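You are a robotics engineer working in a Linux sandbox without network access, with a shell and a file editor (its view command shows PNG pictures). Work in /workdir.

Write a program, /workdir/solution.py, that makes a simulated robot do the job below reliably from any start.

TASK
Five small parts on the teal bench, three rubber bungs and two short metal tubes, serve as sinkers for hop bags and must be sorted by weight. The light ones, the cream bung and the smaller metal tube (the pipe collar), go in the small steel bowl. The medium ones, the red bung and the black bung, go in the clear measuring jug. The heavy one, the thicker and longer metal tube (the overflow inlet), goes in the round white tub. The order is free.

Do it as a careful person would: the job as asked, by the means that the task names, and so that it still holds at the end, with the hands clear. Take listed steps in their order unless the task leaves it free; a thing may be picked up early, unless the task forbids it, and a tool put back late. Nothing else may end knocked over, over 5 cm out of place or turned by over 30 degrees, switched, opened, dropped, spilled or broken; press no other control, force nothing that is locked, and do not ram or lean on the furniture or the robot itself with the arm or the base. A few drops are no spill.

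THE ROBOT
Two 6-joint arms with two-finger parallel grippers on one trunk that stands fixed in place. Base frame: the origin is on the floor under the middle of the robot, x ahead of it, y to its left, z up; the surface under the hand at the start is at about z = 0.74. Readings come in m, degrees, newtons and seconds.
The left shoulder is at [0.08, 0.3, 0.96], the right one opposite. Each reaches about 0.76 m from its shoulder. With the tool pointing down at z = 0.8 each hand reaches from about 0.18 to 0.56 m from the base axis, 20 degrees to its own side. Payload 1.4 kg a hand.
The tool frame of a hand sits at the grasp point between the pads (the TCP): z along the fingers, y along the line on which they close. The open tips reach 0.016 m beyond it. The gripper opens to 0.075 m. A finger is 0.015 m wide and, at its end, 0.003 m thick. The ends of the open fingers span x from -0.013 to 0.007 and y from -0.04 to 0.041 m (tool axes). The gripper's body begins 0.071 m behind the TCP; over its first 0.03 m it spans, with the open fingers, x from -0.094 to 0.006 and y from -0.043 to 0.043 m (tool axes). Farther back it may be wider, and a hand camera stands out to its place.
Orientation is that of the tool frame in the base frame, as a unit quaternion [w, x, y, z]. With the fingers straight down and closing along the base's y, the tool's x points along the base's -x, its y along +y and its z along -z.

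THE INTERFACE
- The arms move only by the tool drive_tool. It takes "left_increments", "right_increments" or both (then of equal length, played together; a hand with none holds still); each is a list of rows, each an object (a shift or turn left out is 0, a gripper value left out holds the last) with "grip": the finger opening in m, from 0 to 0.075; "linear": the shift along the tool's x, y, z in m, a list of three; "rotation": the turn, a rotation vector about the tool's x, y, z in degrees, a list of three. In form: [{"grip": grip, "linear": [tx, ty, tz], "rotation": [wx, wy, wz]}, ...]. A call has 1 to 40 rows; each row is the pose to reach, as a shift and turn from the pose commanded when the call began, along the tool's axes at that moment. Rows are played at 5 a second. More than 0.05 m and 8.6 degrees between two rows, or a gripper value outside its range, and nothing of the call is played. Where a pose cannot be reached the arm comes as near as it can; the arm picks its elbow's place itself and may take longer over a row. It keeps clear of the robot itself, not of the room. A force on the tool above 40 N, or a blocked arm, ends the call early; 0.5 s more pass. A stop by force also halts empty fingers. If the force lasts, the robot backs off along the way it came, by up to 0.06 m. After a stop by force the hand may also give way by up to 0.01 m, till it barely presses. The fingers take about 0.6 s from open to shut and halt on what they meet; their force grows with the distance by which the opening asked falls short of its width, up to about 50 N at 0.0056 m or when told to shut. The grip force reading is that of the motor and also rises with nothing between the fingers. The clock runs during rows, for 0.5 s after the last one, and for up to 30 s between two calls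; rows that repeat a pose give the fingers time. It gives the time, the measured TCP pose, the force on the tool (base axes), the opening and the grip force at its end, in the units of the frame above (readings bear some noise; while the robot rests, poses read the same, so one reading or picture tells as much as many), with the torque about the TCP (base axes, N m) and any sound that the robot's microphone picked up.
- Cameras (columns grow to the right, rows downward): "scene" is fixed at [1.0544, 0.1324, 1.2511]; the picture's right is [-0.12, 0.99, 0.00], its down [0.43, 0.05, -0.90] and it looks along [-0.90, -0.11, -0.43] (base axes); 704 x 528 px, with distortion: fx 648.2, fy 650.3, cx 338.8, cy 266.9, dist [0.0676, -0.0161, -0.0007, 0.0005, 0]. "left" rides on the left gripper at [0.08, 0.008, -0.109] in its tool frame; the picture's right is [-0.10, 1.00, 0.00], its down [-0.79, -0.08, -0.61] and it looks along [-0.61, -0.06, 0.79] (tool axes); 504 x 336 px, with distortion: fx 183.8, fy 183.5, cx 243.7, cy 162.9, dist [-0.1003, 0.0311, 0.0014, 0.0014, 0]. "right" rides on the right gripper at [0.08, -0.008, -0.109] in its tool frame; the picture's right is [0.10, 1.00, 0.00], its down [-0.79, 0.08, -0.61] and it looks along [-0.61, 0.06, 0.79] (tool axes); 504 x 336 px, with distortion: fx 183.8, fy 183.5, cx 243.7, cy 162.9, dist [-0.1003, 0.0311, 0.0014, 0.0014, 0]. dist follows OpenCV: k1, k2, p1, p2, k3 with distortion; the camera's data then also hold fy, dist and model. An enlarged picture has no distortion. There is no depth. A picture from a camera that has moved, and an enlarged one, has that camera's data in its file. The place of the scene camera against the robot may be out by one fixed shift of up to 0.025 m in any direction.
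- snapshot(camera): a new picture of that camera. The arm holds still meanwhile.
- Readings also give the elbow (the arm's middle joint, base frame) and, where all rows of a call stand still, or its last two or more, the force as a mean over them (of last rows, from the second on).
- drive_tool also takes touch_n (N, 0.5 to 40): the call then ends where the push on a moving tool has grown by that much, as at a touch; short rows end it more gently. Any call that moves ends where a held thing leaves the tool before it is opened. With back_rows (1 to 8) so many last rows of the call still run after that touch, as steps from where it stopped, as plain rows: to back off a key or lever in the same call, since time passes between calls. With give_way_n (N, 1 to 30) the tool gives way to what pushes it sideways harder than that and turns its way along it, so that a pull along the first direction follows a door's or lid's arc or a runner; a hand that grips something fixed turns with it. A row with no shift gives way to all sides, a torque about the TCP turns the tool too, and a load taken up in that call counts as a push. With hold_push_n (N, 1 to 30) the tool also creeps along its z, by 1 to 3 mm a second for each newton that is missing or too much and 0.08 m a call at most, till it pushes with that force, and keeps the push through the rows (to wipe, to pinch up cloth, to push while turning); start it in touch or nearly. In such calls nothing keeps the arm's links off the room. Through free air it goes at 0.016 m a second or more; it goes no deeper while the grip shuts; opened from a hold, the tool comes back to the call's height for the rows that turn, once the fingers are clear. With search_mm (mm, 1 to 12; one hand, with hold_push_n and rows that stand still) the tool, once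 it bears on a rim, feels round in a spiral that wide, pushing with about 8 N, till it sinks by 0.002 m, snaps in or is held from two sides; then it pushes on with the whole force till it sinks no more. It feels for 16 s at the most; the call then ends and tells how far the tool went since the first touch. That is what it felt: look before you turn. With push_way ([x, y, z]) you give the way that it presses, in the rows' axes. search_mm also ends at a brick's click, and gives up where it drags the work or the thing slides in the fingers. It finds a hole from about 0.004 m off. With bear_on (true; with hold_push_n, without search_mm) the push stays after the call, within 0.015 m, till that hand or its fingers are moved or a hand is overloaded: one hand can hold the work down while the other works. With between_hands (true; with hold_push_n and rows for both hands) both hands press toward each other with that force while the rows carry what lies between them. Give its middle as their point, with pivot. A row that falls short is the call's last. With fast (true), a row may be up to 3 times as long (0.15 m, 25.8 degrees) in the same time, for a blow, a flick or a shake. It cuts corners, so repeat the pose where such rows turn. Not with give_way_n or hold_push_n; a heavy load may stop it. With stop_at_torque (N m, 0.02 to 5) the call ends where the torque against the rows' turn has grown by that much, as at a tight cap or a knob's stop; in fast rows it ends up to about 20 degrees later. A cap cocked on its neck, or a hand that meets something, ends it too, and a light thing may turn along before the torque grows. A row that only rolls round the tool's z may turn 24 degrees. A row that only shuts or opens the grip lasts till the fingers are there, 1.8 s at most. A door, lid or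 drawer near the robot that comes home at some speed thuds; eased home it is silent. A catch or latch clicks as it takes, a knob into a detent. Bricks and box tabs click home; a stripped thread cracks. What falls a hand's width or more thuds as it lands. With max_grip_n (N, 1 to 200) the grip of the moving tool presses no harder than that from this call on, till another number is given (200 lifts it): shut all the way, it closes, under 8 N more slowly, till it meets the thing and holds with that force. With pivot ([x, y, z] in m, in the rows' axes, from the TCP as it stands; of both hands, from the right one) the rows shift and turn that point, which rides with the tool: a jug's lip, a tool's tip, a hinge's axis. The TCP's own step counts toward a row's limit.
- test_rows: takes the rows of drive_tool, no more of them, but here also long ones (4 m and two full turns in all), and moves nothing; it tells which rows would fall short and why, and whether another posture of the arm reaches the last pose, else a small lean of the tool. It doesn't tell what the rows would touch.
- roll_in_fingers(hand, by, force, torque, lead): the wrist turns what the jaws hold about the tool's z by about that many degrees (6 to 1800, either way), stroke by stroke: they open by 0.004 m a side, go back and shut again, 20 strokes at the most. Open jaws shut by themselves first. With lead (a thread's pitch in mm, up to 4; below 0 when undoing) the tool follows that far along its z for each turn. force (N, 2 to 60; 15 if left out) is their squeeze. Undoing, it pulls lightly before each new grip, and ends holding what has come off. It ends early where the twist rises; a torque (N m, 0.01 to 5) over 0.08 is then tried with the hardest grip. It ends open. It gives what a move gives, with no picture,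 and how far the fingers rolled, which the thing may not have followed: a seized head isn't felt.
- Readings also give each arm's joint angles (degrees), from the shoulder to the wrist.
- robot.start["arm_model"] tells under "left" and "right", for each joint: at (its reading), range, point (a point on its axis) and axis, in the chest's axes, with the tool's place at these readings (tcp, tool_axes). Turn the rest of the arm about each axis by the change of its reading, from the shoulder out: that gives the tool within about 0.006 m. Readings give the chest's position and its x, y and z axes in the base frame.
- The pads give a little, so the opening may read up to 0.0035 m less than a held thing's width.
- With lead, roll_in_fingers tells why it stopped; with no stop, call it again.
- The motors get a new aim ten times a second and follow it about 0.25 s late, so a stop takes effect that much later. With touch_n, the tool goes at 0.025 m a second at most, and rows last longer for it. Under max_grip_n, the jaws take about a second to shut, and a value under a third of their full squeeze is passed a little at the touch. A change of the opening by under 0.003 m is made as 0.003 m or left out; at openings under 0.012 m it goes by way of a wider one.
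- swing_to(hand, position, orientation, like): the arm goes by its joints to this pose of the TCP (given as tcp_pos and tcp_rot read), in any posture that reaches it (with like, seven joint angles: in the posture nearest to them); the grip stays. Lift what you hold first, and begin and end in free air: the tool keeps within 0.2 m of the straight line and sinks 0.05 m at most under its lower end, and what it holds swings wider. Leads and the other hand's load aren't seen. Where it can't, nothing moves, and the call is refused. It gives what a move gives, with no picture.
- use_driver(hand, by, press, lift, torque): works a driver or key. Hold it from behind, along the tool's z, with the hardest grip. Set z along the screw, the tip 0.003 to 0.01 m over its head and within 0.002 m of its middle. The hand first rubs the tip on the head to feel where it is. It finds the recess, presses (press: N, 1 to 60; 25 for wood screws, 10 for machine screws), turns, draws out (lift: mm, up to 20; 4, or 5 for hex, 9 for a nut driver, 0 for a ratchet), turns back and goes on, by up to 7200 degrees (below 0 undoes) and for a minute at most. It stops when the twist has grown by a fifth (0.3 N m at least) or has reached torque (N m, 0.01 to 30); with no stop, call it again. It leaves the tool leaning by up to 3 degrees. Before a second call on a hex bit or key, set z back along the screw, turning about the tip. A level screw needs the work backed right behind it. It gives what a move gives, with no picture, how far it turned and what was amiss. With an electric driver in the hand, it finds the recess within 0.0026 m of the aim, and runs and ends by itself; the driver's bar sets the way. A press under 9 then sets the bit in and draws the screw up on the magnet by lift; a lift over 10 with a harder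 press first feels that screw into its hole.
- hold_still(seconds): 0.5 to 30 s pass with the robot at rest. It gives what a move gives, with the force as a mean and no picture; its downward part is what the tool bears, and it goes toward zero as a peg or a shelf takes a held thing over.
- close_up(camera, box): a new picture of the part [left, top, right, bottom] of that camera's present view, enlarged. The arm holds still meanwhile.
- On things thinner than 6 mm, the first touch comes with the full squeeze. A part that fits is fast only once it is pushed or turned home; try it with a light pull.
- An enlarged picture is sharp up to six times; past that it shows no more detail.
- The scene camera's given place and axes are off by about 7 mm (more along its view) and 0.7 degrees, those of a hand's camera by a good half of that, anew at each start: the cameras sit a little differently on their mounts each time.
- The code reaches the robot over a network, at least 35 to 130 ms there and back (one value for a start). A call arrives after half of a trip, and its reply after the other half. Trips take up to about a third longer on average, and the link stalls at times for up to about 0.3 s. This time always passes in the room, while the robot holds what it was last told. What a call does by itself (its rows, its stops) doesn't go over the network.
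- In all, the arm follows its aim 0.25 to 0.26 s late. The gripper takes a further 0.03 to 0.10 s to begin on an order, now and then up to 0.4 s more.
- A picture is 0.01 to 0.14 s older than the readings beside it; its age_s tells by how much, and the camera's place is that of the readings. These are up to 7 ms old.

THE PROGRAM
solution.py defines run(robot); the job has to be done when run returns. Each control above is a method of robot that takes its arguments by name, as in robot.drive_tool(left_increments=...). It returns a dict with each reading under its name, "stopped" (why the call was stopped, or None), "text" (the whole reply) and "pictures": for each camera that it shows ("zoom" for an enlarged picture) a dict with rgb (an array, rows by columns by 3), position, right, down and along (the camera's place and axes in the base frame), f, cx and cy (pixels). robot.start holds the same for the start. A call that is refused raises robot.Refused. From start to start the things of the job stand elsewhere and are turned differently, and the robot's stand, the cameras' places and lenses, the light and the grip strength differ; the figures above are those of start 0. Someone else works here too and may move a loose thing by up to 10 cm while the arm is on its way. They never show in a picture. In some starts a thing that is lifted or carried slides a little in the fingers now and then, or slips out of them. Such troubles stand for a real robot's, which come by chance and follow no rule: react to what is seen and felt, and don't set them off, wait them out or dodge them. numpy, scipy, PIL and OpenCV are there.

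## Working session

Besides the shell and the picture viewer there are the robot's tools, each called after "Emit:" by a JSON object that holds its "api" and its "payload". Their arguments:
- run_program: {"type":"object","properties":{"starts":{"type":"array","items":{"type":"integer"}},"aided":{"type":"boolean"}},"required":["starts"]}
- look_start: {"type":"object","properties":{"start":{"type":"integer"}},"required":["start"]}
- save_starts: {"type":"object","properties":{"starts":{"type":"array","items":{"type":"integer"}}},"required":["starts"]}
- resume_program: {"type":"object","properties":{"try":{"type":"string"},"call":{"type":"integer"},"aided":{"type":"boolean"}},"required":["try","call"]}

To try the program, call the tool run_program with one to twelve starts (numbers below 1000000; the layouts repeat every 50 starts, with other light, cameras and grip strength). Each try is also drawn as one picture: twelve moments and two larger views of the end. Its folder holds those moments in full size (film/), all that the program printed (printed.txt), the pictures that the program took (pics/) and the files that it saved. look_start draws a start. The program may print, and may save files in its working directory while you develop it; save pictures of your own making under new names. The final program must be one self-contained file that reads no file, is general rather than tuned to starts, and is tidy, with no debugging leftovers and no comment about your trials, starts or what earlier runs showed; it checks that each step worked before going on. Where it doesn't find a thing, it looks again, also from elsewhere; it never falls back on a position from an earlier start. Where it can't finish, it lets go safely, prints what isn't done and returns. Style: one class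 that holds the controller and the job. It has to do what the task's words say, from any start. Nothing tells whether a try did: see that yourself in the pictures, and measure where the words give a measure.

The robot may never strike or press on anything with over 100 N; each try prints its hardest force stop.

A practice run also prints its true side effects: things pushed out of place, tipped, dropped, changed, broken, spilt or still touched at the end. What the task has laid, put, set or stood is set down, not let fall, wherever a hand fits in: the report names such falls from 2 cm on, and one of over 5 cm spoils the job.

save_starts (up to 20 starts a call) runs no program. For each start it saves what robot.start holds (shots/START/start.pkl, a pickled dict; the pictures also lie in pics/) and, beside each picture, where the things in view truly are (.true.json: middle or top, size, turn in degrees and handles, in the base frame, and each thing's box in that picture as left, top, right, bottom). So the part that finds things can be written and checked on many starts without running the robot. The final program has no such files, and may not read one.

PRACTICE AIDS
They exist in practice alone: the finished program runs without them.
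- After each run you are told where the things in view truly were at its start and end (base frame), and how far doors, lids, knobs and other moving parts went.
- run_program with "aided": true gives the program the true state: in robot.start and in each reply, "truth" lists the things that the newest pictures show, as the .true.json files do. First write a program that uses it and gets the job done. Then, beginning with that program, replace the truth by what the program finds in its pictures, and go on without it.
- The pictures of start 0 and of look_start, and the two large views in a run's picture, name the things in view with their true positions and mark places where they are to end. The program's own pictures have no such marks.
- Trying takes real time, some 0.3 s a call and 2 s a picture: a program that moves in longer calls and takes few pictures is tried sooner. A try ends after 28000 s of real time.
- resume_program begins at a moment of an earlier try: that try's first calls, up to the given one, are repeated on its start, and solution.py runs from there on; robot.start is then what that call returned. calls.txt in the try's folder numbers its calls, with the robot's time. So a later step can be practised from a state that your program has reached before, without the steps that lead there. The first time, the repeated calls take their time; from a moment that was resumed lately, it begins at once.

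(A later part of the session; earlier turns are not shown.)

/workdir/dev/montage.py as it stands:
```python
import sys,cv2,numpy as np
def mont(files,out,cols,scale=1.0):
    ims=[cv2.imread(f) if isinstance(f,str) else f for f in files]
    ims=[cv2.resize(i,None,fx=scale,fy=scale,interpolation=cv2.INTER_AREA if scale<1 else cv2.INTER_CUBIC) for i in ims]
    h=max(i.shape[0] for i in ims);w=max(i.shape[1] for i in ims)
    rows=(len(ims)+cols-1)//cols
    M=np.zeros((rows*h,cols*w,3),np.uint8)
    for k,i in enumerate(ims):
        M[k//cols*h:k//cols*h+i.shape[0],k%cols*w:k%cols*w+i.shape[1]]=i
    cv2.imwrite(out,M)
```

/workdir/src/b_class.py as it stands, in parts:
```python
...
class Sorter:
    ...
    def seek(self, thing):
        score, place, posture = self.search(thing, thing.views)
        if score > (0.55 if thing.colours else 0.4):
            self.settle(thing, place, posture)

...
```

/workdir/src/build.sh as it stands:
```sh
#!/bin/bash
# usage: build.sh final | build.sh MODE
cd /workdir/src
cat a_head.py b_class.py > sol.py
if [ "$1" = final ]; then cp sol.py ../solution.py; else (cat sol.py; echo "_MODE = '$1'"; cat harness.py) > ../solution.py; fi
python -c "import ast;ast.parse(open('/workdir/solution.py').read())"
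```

```bash
cd /workdir; cat src/b_class.py | tail -n +421; cat src/harness.py; cat src/rep.py; cat src/ev.py
```

```text
    def clear_heights(self, poses, bulk):
        return self.lowest(poses, bulk, TRAVEL_MARGIN) + 0.015

    @staticmethod
    def within_reach(arm, pose):
        """The pose, leaned outward and drawn in as little as the arm needs to reach it."""
        bearing = polar(arm, pose)[1]
        changes = sorted(product(range(0, 45, 3), (0, 0.5, 1), (0, 0.03, 0.06, 0.1, 0.15)),
                         key=lambda change: np.dot(change, (1, 30, 500)))
        poses = np.array([pose + np.r_[-draw * directions(bearing), 0, swing * (bearing - pose[3]), lean]
                          for lean, swing, draw in changes])
        return poses[joints_for(arm, poses)[1].argmax()]

    def routes(self, arm, goal, cruise):
        """Arcs round the arm's foot to the goal, each as low as is clear; the best first."""
        start, bulk = self.pose(arm), self.bulk(arm)
        along = np.linspace(0, 1, 25)[:, None]
        ends = [np.r_[polar(arm, pose), pose[3:]] for pose in (start, goal)]
        routes = []
        for bend, lean in product((0, -0.05, -0.1, -0.15, 0.05), (0, 15, 30)):
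            arc = (1 - along) * ends[0] + along * ends[1] + np.sin(np.pi * along) * [bend, 0, 0, lean]
            path = np.c_[arm.foot[:2] + arc[:, :1] * directions(arc[:, 1]), 0 * along, arc[:, 2:]]
            way = np.r_[0, np.cumsum(np.linalg.norm(np.diff(path * [1, 1, 0, 0.001, 0.001], axis=0), axis=1))]
            heights = np.minimum(cruise, np.minimum(start[2] + 2 * way, goal[2] + 2 * (way[-1] - way)))
            heights = np.maximum(heights, self.clear_heights(path, bulk))
            heights[[0, -1]] = np.maximum(heights[[0, -1]], [start[2], goal[2]])
            heights = (heights - 1.5 * np.abs(way - way[:, None])).max(1)
            path[:, 2] = np.minimum(np.maximum.accumulate(heights),
                                    np.maximum.accumulate(heights[::-1])[::-1])
            cost = way[-1] + 2 * path[:, 2].max() + abs(bend) + 0.002 * lean
            for vessel in self.vessels.values():
                if arm.load and vessel.name != arm.load.part.goal and vessel.place is not None:
                    cost += 8 * way[-1] * np.mean(gap_to(vessel, path[:, :2]) < 0.03)
            routes.append((cost, np.r_[np.linspace(start, path[0], 5)[1:-1], path,
                                       np.linspace(path[-1], goal, 5)[1:]]))
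        return [path for _, path in sorted(routes, key=lambda route: route[0])]

    def choose(self, arm, poses, hovers, openings, costs, earlier, ask):
        """The cheapest pose that the arm can come down to from its hover height, or None.
        An earlier choice is kept unless another is clearly better."""
        if earlier:
            costs = costs + np.minimum(1.5, np.abs(poses - earlier.pose) @ [60, 60, 0, 0.1, 0.1])
        order = [i for i in np.argsort(costs) if np.isfinite(costs[i])]
        if not order:
            return None
        poses, tops = poses[order], poses[order]
        tops[:, 2] = hovers[order]
        reached = joints_for(arm, poses)[1] & joints_for(arm, tops + [0, 0, 0.01, 0, 0])[1]
        for k in np.flatnonzero(reached)[:25]:
            if not ask or self.allowed(arm, np.linspace(tops[k], poses[k], 4)):
                return SimpleNamespace(pose=poses[k], hover=tops[k], opening=openings[order[k]],
                                       cost=costs[order[k]])
        return None

    def plan_grasp(self, arm, part, pitch, earlier=None, ask=True):
        """A grasp with room all round, near this pitch and near the arm's own heading."""
        bearing = polar(arm, part.place)[1]
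        aim = solid(part, part.place[None], part.posture)[0][0]
        if part.posture == "lying":
            headings = part.place[2] + np.arange(-720, 720, 90 if part.postures is BUNG else 180)
        else:
            headings = np.arange(-165, 180, 15)
            aim[2] += part.size[2] / 2 * (part.posture == "upright")
        headings = headings[(np.abs(headings - bearing) < 110) & (np.abs(headings) < 170)]
        pitches = np.array([-15, -8, 0, 10, 20, 30, 40])
        options = []
        for heading, gap in product(headings, (0.013, 0.007)):
            width = np.ptp(skin(part)[:, :2] @ directions(heading + 90))
            opening = min(WIDE_OPEN, width + 2 * gap)
            bulk = np.concatenate(hand_pieces(opening))
            poses = np.array([(0, 0, 0, heading, lean) for lean in pitches], float)
            axes = tool_axes(poses)
            poses[:, :3] = aim - axes @ [-0.003, 0, -0.005]
            sunk = np.maximum(0, BENCH + FLOOR_GAP - poses[:, 2] - (axes[:, 2] @ bulk.T).min(1))
            poses[:, :3] += axes[:, :, 2] * (sunk / axes[:, 2, 2])[:, None]
            room = sum(self.lowest(poses, bulk, margin, ignore=part) < poses[:, 2] + 1e-4
                       for margin in (0.003, 0.006, 0.010, 0.016))
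            costs = (np.array([np.inf, 5, 2, 0.7, 0])[room] + 2 * (gap < 0.01)
                     + np.abs(pitches - pitch) / 30 + abs(heading - bearing) / 90)
            hovers = np.maximum(poses[:, 2] + 0.05, self.clear_heights(poses, bulk))
            options.append((poses, hovers, np.full(len(poses), opening), costs))
        return self.choose(arm, *map(np.concatenate, zip(*options)), earlier, ask)

    def plan_release(self, arm, vessel, earlier=None):
        """The pose from which the load has the least way to fall into the vessel."""
        load = arm.load
        opening = min(WIDE_OPEN, load.width + 0.009)
        bulk = self.bulk(arm, opening)
        shallow = vessel.size[2] < 0.06
        first = shallow and sum(part.goal == vessel.name and part.state != "sorted"
                                for part in self.parts) > 1
        bearing = polar(arm, vessel.place)[1]
        grid = np.array(list(product(
            np.arange(-0.024, 0.025, 0.012 if shallow else 0.004),
            np.arange(-0.028, 0.029, 0.007) if shallow else [0],
            15 * round(bearing / 15) + np.arange(-45, 46, 15), np.arange(0, 56, 5))))
        poses = np.c_[np.zeros((len(grid), 3)), grid[:, 2:]]
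        axes = tool_axes(poses)
        spots = grid[:, :1] * directions(grid[:, 2]) + grid[:, 1:2] * directions(grid[:, 2] + 90)
        middles = axes @ load.points.mean(0)
        poses[:, :2] = vessel.place[:2] + spots - middles[:, :2]
        poses[:, 2] = self.lowest(poses, bulk, vessel.margin, hollow=vessel)
        cargo = poses[:, None, :3] + load.points @ axes.transpose(0, 2, 1)
        within = gap_to(vessel, cargo[..., :2]).max(1) < -0.003 - vessel.margin
        costs = (100 * (poses[:, 2] + middles[:, 2]) + np.abs(grid[:, 2] - bearing) / 90
                 + np.abs(grid[:, 3] - load.pitch) / (20 if shallow else 100)
                 + 15 * np.linalg.norm(spots, axis=1)
                 + 150 * first * np.abs(np.abs(grid[:, 1]) - 0.014))
        costs[~within] = np.inf
        return self.choose(arm, poses, self.clear_heights(poses, bulk), np.full(len(poses), opening),
                           costs, earlier, True)

    def plan_rest(self, arm, wish, earlier=None):
        """A pose that sets the load down on free bench near the wished point."""
        load = arm.load
        opening = min(WIDE_OPEN, load.width + 0.012)
        bulk = self.bulk(arm, opening)
        spots = wish + np.mgrid[-0.12:0.121:0.02, -0.12:0.121:0.02].reshape(2, -1).T
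        poses = np.array([(*spot, 0, polar(arm, spot)[1], load.pitch) for spot in spots])
        poses[:, 2] = self.lowest(poses, bulk, 0.01)
        points = np.dstack([spots[:, None] + 0.04 * directions(np.arange(0, 360, 30)),
                            np.full((len(spots), 12), BENCH)])
        bare = np.any([labels_at(view, project(view, points)) == TEAL for view in self.views], 0)
        costs = (200 * poses[:, 2] + 20 * np.linalg.norm(spots - wish, axis=1)
                 + 3 * (self.lowest(poses, bulk, 0.03) > poses[:, 2] + 0.005) + 20 * (1 - bare.mean(1)))
        return self.choose(arm, poses, self.clear_heights(poses, bulk) + 0.02,
                           np.full(len(poses), opening), costs, earlier, True)

    def reaching_pitch(self, arm, vessel):
        """The least pitch at which the arm reaches over the vessel, or None."""
        distance, bearing = polar(arm, vessel.place)
        spot = arm.foot[:2] + (distance - 0.005) * directions(bearing)
        poses = np.array([(*spot, BENCH + vessel.size[2] + 0.075, bearing, pitch)
                          for pitch in range(0, 56, 5)])
        reached = joints_for(arm, poses)[1]
        return poses[reached.argmax(), 4] if reached.any() else None

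    def choose_arm(self, part, vessel):
        """The arm for a part, its grasp and the pitch that suits the vessel."""
        options = []
        for arm in self.arms:
            need = self.reaching_pitch(arm, vessel)
            pitch = 15 if need is None or vessel is self.jug else max(need, 15)
            grasp = self.plan_grasp(arm, part, pitch, ask=False)
            if grasp:
                options.append((grasp.cost + (20 if need is None else need / 20), arm, grasp, pitch))
        if not options:
            raise RuntimeError(f"no hand can get at the {part.name}")
        return min(options, key=lambda option: option[0])[1:]

    # ------------------------------------------------------------ the job

    def approach(self, arm, thing, planner):
        """Come down to the planner's pose, looking and planning anew at every stage."""
        plan, lowered = None, False
        for _ in range(10):
            if thing:
                self.sight(arm, thing)
            else:
                self.look(arm)
            plan = planner(plan)
            if plan is None:
                raise RuntimeError(f"the {arm.name} hand finds no room")
            off = self.pose(arm) - plan.pose
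            beside = np.linalg.norm(off[:2])
            if beside > (0.006 if lowered else 0.015) or np.abs(off[3:]).max() > 4:
                self.travel(arm, plan.hover)
                lowered = False
            elif not lowered:
                if not arm.load:
                    self.grip(arm, plan.opening)
                self.descend(arm, plan.pose)
                lowered = True
            else:
                return plan, off[2]
        raise RuntimeError(f"the {arm.name} hand doesn't get to its place")

    def pick(self, arm, part, grasp, pitch):
        self.make_room(arm)
        self.rise(arm)
        self.grip(arm, WIDE_OPEN)
        overhead = self.within_reach(arm, np.r_[grasp.hover[:2], max(OVERHEAD, grasp.hover[2]),
                                                grasp.hover[3:]])
        self.travel(arm, overhead, OVERHEAD)
        plan, above = self.approach(arm, part, lambda old: self.plan_grasp(arm, part, pitch, old))
        if above > 0.006:
            raise RuntimeError(f"something keeps the hand off the {part.name}")
        self.grip(arm, 0)
        (tcp,), (tool,) = true_tool(arm, self.joints(arm), arm.errors)
        points = (skin(part) - tcp) @ tool
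        points[:, 1] -= points[:, 1].mean()
        width = np.ptp(points[:, 1])
        if not 0.6 * width < self.opening(arm) < width + 0.006:
            self.grip(arm, plan.opening)
            raise RuntimeError(f"the fingers missed the {part.name}")
        arm.load = SimpleNamespace(part=part, points=points, width=width, pitch=plan.pose[4],
                                   heading=plan.pose[3])
        part.state = "held"
        self.rise(arm, 0.04)

    def unload(self, arm, state):
        """Note that the load has left the hand, and where."""
        load, arm.load = arm.load, None
        (tcp,), (tool,) = true_tool(arm, self.joints(arm), arm.errors)
        part = load.part
        part.place = np.r_[(tcp + tool @ load.points.mean(0))[:2],
                           part.place[2] + self.pose(arm)[3] - load.heading]
        part.state, part.views = state, []
        return part

    def let_go(self, arm, opening, state):
        self.unload(arm, state)
        self.grip(arm, opening)
        self.rise(arm, 0.04)

    def put_in(self, arm, vessel):
        plan, above = self.approach(arm, vessel, lambda old: self.plan_release(arm, vessel, old))
        if above > 0.025:
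            raise RuntimeError(f"something keeps the hand out of the {vessel.name}")
        self.grip(arm, 0)
        self.let_go(arm, plan.opening, "sorted")
        self.look(arm)

    def put_down(self, arm, wish):
        plan, _ = self.approach(arm, None, lambda old: self.plan_rest(arm, wish, old))
        self.let_go(arm, plan.opening, "lost")
        self.look(arm)

    def sort(self, part):
        """One try to get a part into its vessel, or else to where the other arm can take it."""
        vessel = self.vessels[part.goal]
        self.look_for([part, *self.vessels.values()])
        for thing in (part, vessel):
            if thing.state == "lost":
                raise RuntimeError(f"the {thing.name} is nowhere to be seen")
        arm, grasp, pitch = self.choose_arm(part, vessel)
        self.pick(arm, part, grasp, pitch)
        if self.reaching_pitch(arm, vessel) is None:
            self.put_down(arm, np.array([0.32, 0.0]))
        else:
            self.put_in(arm, vessel)

    def recover(self):
        """Set down what a hand still holds, and take the hands up."""
        for arm in self.arms:
            if arm.load:
                self.rise(arm)
                self.put_down(arm, arm.load.part.place[:2])
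            self.rise(arm)

    def attempt(self, step, *arguments):
        try:
            step(*arguments)
            return True
        except (RuntimeError, self.robot.Refused) as setback:
            print(f"Setback: {setback}.")
            return False

    def work(self):
        self.calibrate()
        for _ in range(3):
            for part in self.parts:
                for _ in range(3):
                    if part.state != "sorted" and not self.attempt(self.sort, part):
                        self.attempt(self.recover)
        for arm in self.arms:
            self.attempt(self.park, arm)
        for part in self.parts:
            if part.state != "sorted":
                print(f"Not done: the {part.name} is not in the {part.goal}.")


def run(robot):
    Sorter(robot).work()

# ======================= DEV HARNESS =======================
import pickle as _pickle, time as _time, traceback as _tb
np.set_printoptions(suppress=True, precision=3, linewidth=200)
_NAMES = {'pipe collar': 'pipe collar', 'overflow inlet': 'overflow inlet', 'weighing bowl': 'steel bowl', 'measuring jug': 'measuring jug', 'grist tub': 'white tub'}
def _truth_update(T, r):
    for o in r.get('truth', []):
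        n = _NAMES.get(o['name'])
        if o['name'] == 'rubber bung':
            n = {36: 'cream bung', 42: 'red bung', 48: 'black bung'}.get(round(max(o['size']) * 1000))
        if n: T[n] = o
class _Spy:
    def __init__(s, robot):
        s.robot = robot; s.start = robot.start; s.Refused = robot.Refused; s.log = [('start', {}, robot.start)]; s.T = {}; s.out = []; s.clock = 0
        _truth_update(s.T, robot.start)
    def say(s, *a):
        s.out.append(f'[{len(s.log)-1:3d} t={s.clock:6.1f}] ' + ' '.join(str(x) for x in a))
    def __getattr__(s, name):
        def call(**kw):
            r = getattr(s.robot, name)(**kw); s.log.append((name, kw, r)); s.clock = r.get('clock', s.clock)
            old = dict(s.T); _truth_update(s.T, r)
            for n in old:
                d = np.array(s.T[n]['centre']) - old[n]['centre']
                if np.linalg.norm(d) > 0.002: s.say('      truth', n, old[n]['centre'], '->', s.T[n]['centre'], s.T[n].get('yaw'), s.T[n].get('tilt'))
            if name == 'test_rows' and 'fall short' in r['text']: s.say('   test_rows:', r['text'][:160].replace('\n', ' '))
            if r.get('stopped'): s.say('   STOPPED:', r['stopped'])
            snd = [l for l in r.get('text', '').split('\n') if 'sound' in l.lower() or 'heard' in l.lower()]
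            if snd: s.say('   SOUND:', snd)
            return r
        return call
def _trace(spy):
    def wrap(name, after):
        f = getattr(Sorter, name)
        def g(self, *a, **k):
            t = _time.process_time()
            try: r = f(self, *a, **k)
            except Exception as e:
                if name in ('sort', 'recover'): spy.say('!!', name, repr(e))
                raise
            m = after(self, r, *a, **k)
            if m is not None: spy.say(name, m, f'({_time.process_time()-t:.1f}s)')
            return r
        setattr(Sorter, name, g)
    def things(self):
        o = []
        for t in self.things:
            if t.state in ('found', 'lost'):
                e = ''
                if t.place is not None and t.name in spy.T and t.state == 'found':
                    c = np.array(spy.T[t.name]['centre'][:2])
                    if t is self.jug: c = c + 0.012 * directions(spy.T[t.name]['yaw'] + _JUGYAW)
                    e = '%+.0f,%+.0f' % tuple(1000 * (t.place[:2] - c))
                o.append(t.name.split()[0][:5] + ('?' if t.state == 'lost' else '*' if t.views[-1] is self._last else '.') + e)
        return ' '.join(o)
    def looked(self, view, arm):
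        self._last = view
        p, a = true_camera(arm, view.joints[None], arm.errors)
        return f"{arm.name[0]} {self.pose(arm)} stray {1000*np.linalg.norm(view.place-p[0]):.1f}mm {np.degrees(np.linalg.norm(turn_between(view.axes,a[0]))):.2f} {'tied' if view is self.views[-1] else 'FREE'} | {things(self)}"
    def calibrated(self, r):
        self._last = None
        return ' '.join(f'{a.name} tips {len(a.tips)} dq {np.degrees(a.errors[:6]).round(1)} mount {(1000*a.errors[11:14]).round(1)}' for a in self.arms) + '\n   ' + things(self) + '\n   ' + ' '.join(f'{t.name}{t.place}' for t in self.things)
    wrap('look', looked); wrap('calibrate', calibrated)
    plan = lambda self, r, *a, **k: None if k.get('ask') is False else (f'{r.pose} hover {r.hover[2]:.3f} open {r.opening:.3f} cost {r.cost:.1f}' if r else 'NONE')
    wrap('plan_grasp', plan); wrap('plan_release', plan); wrap('plan_rest', plan)
    wrap('choose_arm', lambda self, r, part, v: f'=== {part.name} {part.place} {part.posture} {r[0].name} pitch {r[2]}')
    wrap('descend', lambda self, r, arm, goal: f'off {(self.pose(arm)-goal)*[1000,1000,1000,1,1]}')
    wrap('grip', lambda self, r, arm, o: f"{o:.3f} -> {self.opening(arm)} {self.reading[arm.name+'_gripper_force']}N")
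    wrap('search', lambda self, r, thing, views: f'{thing.name} views {len(views)} score {r[0]:.2f} {r[1]} {r[2]}')
    wrap('sort', lambda *a: None); wrap('recover', lambda *a: 'ok')
_JUGYAW = 180
def run(robot):
    spy = _Spy(robot); _trace(spy); t = _time.process_time()
    try:
        s = Sorter(spy)
        getattr(s, _MODE)()
    except Exception:
        spy.say(_tb.format_exc()); print(_tb.format_exc()[-600:])
    spy.say('cpu', _time.process_time() - t)
    print('calls', len(spy.log), 'clock', spy.clock, 'cpu %.0f' % (_time.process_time() - t))
    _pickle.dump(spy.log, open('log.pkl', 'wb')); open('trace.txt', 'w').write('\n'.join(spy.out) + '\n')
import pickle,sys,os,numpy as np,cv2,time
sys.path.insert(0,'/workdir/dev');sys.path.insert(0,'/workdir/src')
from montage import mont
import sol
from types import SimpleNamespace as NS
np.set_printoptions(suppress=True,precision=3,linewidth=200)
NAMES={'pipe collar':'pipe collar','overflow inlet':'overflow inlet','weighing bowl':'steel bowl','measuring jug':'measuring jug','grist tub':'white tub'}
def truth_update(T,r):
    for o in r.get('truth',[]):
        n=NAMES.get(o['name'])
        if o['name']=='rubber bung': n={36:'cream bung',42:'red bung',48:'black bung'}.get(round(max(o['size'])*1000))
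        if n:
            c=np.array(o['centre'])
            if n=='measuring jug': c[:2]-=0.012*sol.directions(o['yaw'])
            T[n]=np.r_[c,o['yaw']]
def replay(d,upto=None,seek=False):
    """Calibrate from the log; returns sorter, the later (index, arm, picture, reading, truth) and truth"""
    log=pickle.load(open(f'/workdir/runs/{d}/log.pkl','rb'));s=sol.Sorter(NS(start=log[0][2]));T={};truth_update(T,log[0][2])
    arm={a.name:a for a in s.arms};shots=[(0,a,log[0][2]['pictures'][a.name],log[0][2],dict(T)) for a in s.arms];last=log[0][2]
    for i,(n,kw,r) in enumerate(log[1:],1):
        truth_update(T,r)
        if 'left_tcp_pos' in r: last=r
        if n=='snapshot': shots.append((i,arm[kw['camera']],r['pictures'][kw['camera']],last,dict(T)))
    n=2+2*len(sol.LOOKOUTS);views=[]
    for i,a,p,r,_ in shots[:n]:
        s.reading=r;v=s.new_view(a,p);v.rgb=p['rgb'];v.i=i;views.append(v)
    for a in s.arms: a.tips=sol.find_tips(a,[v for v in views if v.arm is a])
    cache=f'/workdir/runs/{d}/cal.pkl'
    if os.path.exists(cache) and not os.environ.get('FRESH'):
        P,E=pickle.load(open(cache,'rb'))
        for v,(p,a) in zip(views,P): v.place,v.axes=p,a
        for a,e in zip(s.arms,E): a.errors=e
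        for v in views: sol.draw_pattern(v)
    else:
        for v in views: sol.draw_pattern(v)
        for reach in (30,12,4): s.matches=s.tie(views,sol.combinations(views,2),reach,20)
        pickle.dump(([(v.place,v.axes) for v in views],[a.errors for a in s.arms]),open(cache,'wb'))
    for v in views: sol.hide_hand(v)
    s.views=views
    if seek:
        for t in s.things: t.views=list(views);s.seek(t)
    return s,shots[n:],shots[n-1][4]
PAL=np.array([(0,0,0),(140,110,0),(0,0,220),(255,255,255),(110,110,110)],np.uint8)
def crop(v,thing,place,posture,S=4,half=30,labels=True):
    P=sol.outline(v,thing,place[None],posture,8);uv=sol.project(v,P[0][0])[P[2][0]>0]
    c=uv.mean(0);half=int(max(half,np.abs(uv-c).max()+8));half=min(half,160);S=120/half
    M=np.array([[S,0,-(c[0]-half)*S],[0,S,-(c[1]-half)*S]])
    ims=[cv2.warpAffine(np.ascontiguousarray((255*(v.rgb[...,::-1]/255.)**0.7).astype(np.uint8)),M,(240,240),flags=cv2.INTER_CUBIC)]
    if labels: ims.append(cv2.warpAffine(PAL[v.labels],M,(240,240),flags=cv2.INTER_NEAREST))
    for im in ims:
        for u in uv: cv2.circle(im,tuple(int(round(x)) for x in np.clip(M@np.r_[u,1],-999,999)),1,(0,255,255),-1)
    e=sol.evidence(v,thing,place[None],posture)[:,0]
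    cv2.putText(ims[0],'%d: %.2f %.2f %.2f'%(v.i,*e),(3,14),0,0.5,(0,255,0),1)
    return np.vstack(ims),e
def thing(s,n): return next(t for t in s.things if t.name.startswith(n))
from rep import *
for d in sys.argv[1:]:
    s,later,T=replay(d,seek=True)
    F=[t for t in s.things if t.state=='found']
    z=lambda p:p[0]+1j*p[1]
    a=np.array([z(t.place) for t in F]);b=np.array([z(T[t.name]) for t in F]);w=np.array([t is not s.jug for t in F])
    k=np.polyfit(b[w],a[w],1);res=(a-np.polyval(k,b))*1000
    print(d,'scale %.4f yaw %.2f shift'%(abs(k[0]),np.degrees(np.angle(k[0]))),np.round((a-b)[w].mean()*1000,1),'lost',[t.name for t in s.things if t.state!='found'],
      'handle',T['measuring jug'][3],(np.flatnonzero(s.jug.handle==0)*5+180)%360-180,'tips',[len(a.tips) for a in s.arms])
    o=[]
    for t,r in zip(F,res):
        E=np.array([sol.evidence(v,t,t.place[None],t.posture)[:,0] for v in s.views]);sc=sol.rate(s.views,t,t.place[None],t.posture)[0]
        ghost=NS(**vars(t));f=s.search(ghost,s.views)
        f1=max(s.search(ghost,[v])[0] for v in s.views[2::2])
        o.append(f'{t.name[:5]}:{abs(r):.1f}mm {sc:.2f}/{f[0]:.2f}/{f1:.2f} b{E[:,1].max():.2f}'+('' if t.posture==t.postures[0] else t.posture))
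    print('   ',' | '.join(o),flush=True)
```

```bash
cd /workdir/src; sed -i 's/if score > (0.55 if thing.colours else 0.4):/if score > (0.45 if thing.colours else 0.4):/' b_class.py; ./build.sh work; wc -l ../solution.py
```

```text
1204 ../solution.py
```

Emit:
{"api": "run_program", "payload": {"starts": [0], "aided": true}}

```text
start 0: the program ran to its end; ended at 1068 s after 914 calls; force stops 0; side effects: none; picture: runs/010_start0/film.png
truly, at the start (base frame, m): pipe collar middle [0.31, 0.27, 0.749], turned -90.0 degrees; weighing bowl middle [0.445, 0.331, 0.763], turned -166.0 degrees; rubber bung middle [0.327, 0.199, 0.754], turned 122.0 degrees; rubber bung middle [0.197, -0.086, 0.754], turned -31.0 degrees; measuring jug middle [0.523, 0.073, 0.812], turned 100.0 degrees; rubber bung middle [0.272, 0.108, 0.754], turned 48.0 degrees; overflow inlet middle [0.3, -0.14, 0.753], turned -90.0 degrees; grist tub middle [0.478, -0.131, 0.783], turned -169.0 degrees; yeast glass middle [0.595, -0.31, 0.79], turned -90.0 degrees; teaspoon middle [0.47, -0.47, 0.747], turned -85.0 degrees; lid middle [0.625, -0.11, 0.829], turned -83.0 degrees; hop jar middle [0.625, -0.11, 0.786], turned -83.0 degrees; grain scoop middle [0.665, 0.13, 0.761], turned -87.0 degrees; lid middle [0.55, -0.64, 0.859], turned -102.0 degrees; malt jar middle [0.55, -0.64, 0.801], turned -102.0 degrees; beer bottle middle [0.78, -0.38, 0.853], turned -67.0 degrees
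truly, at the end (base frame, m): pipe collar middle [0.444, 0.343, 0.756], turned 91.0 degrees; weighing bowl middle [0.445, 0.331, 0.763], turned -166.0 degrees; rubber bung middle [0.445, 0.316, 0.761], turned 136.0 degrees; rubber bung middle [0.197, -0.086, 0.754], turned -31.0 degrees; measuring jug middle [0.524, 0.072, 0.812], turned 100.0 degrees; overflow inlet middle [0.466, -0.139, 0.757], turned -76.0 degrees; grist tub middle [0.478, -0.131, 0.783], turned -169.0 degrees; teaspoon middle [0.47, -0.47, 0.747], turned -85.0 degrees; lid middle [0.55, -0.64, 0.859], turned -102.0 degrees; yeast glass middle [0.595, -0.31, 0.79], turned -90.0 degrees; malt jar middle [0.55, -0.64, 0.801], turned -102.0 degrees
truly, parts that move: kitchen scale tare button slides from 0 (shut) to 2 (open) mm: -0 at the start, -0 to -0 on the way, -0 at the end; dial turns from 0 (shut) to 355 (open) degrees: 0 at the start, 0 to 0 on the way, 0 at the end
Setback: the left hand doesn't get to its place.
Setback: the left hand doesn't get to its place.
Setback: the left hand doesn't get to its place.
Setback: the left hand doesn't get to its place.
Setback: the left hand finds no room.
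Setback: the left hand doesn't get to its place.
Setback: the left hand doesn't get to its place.
Setback: the left hand doesn't get to its place.
Setback: the left hand doesn't get to its place.
Not done: the red bung is not in the measuring jug.
calls 915 clock 1067.7 cpu 128
```

View /workdir/runs/010_start0/film.png

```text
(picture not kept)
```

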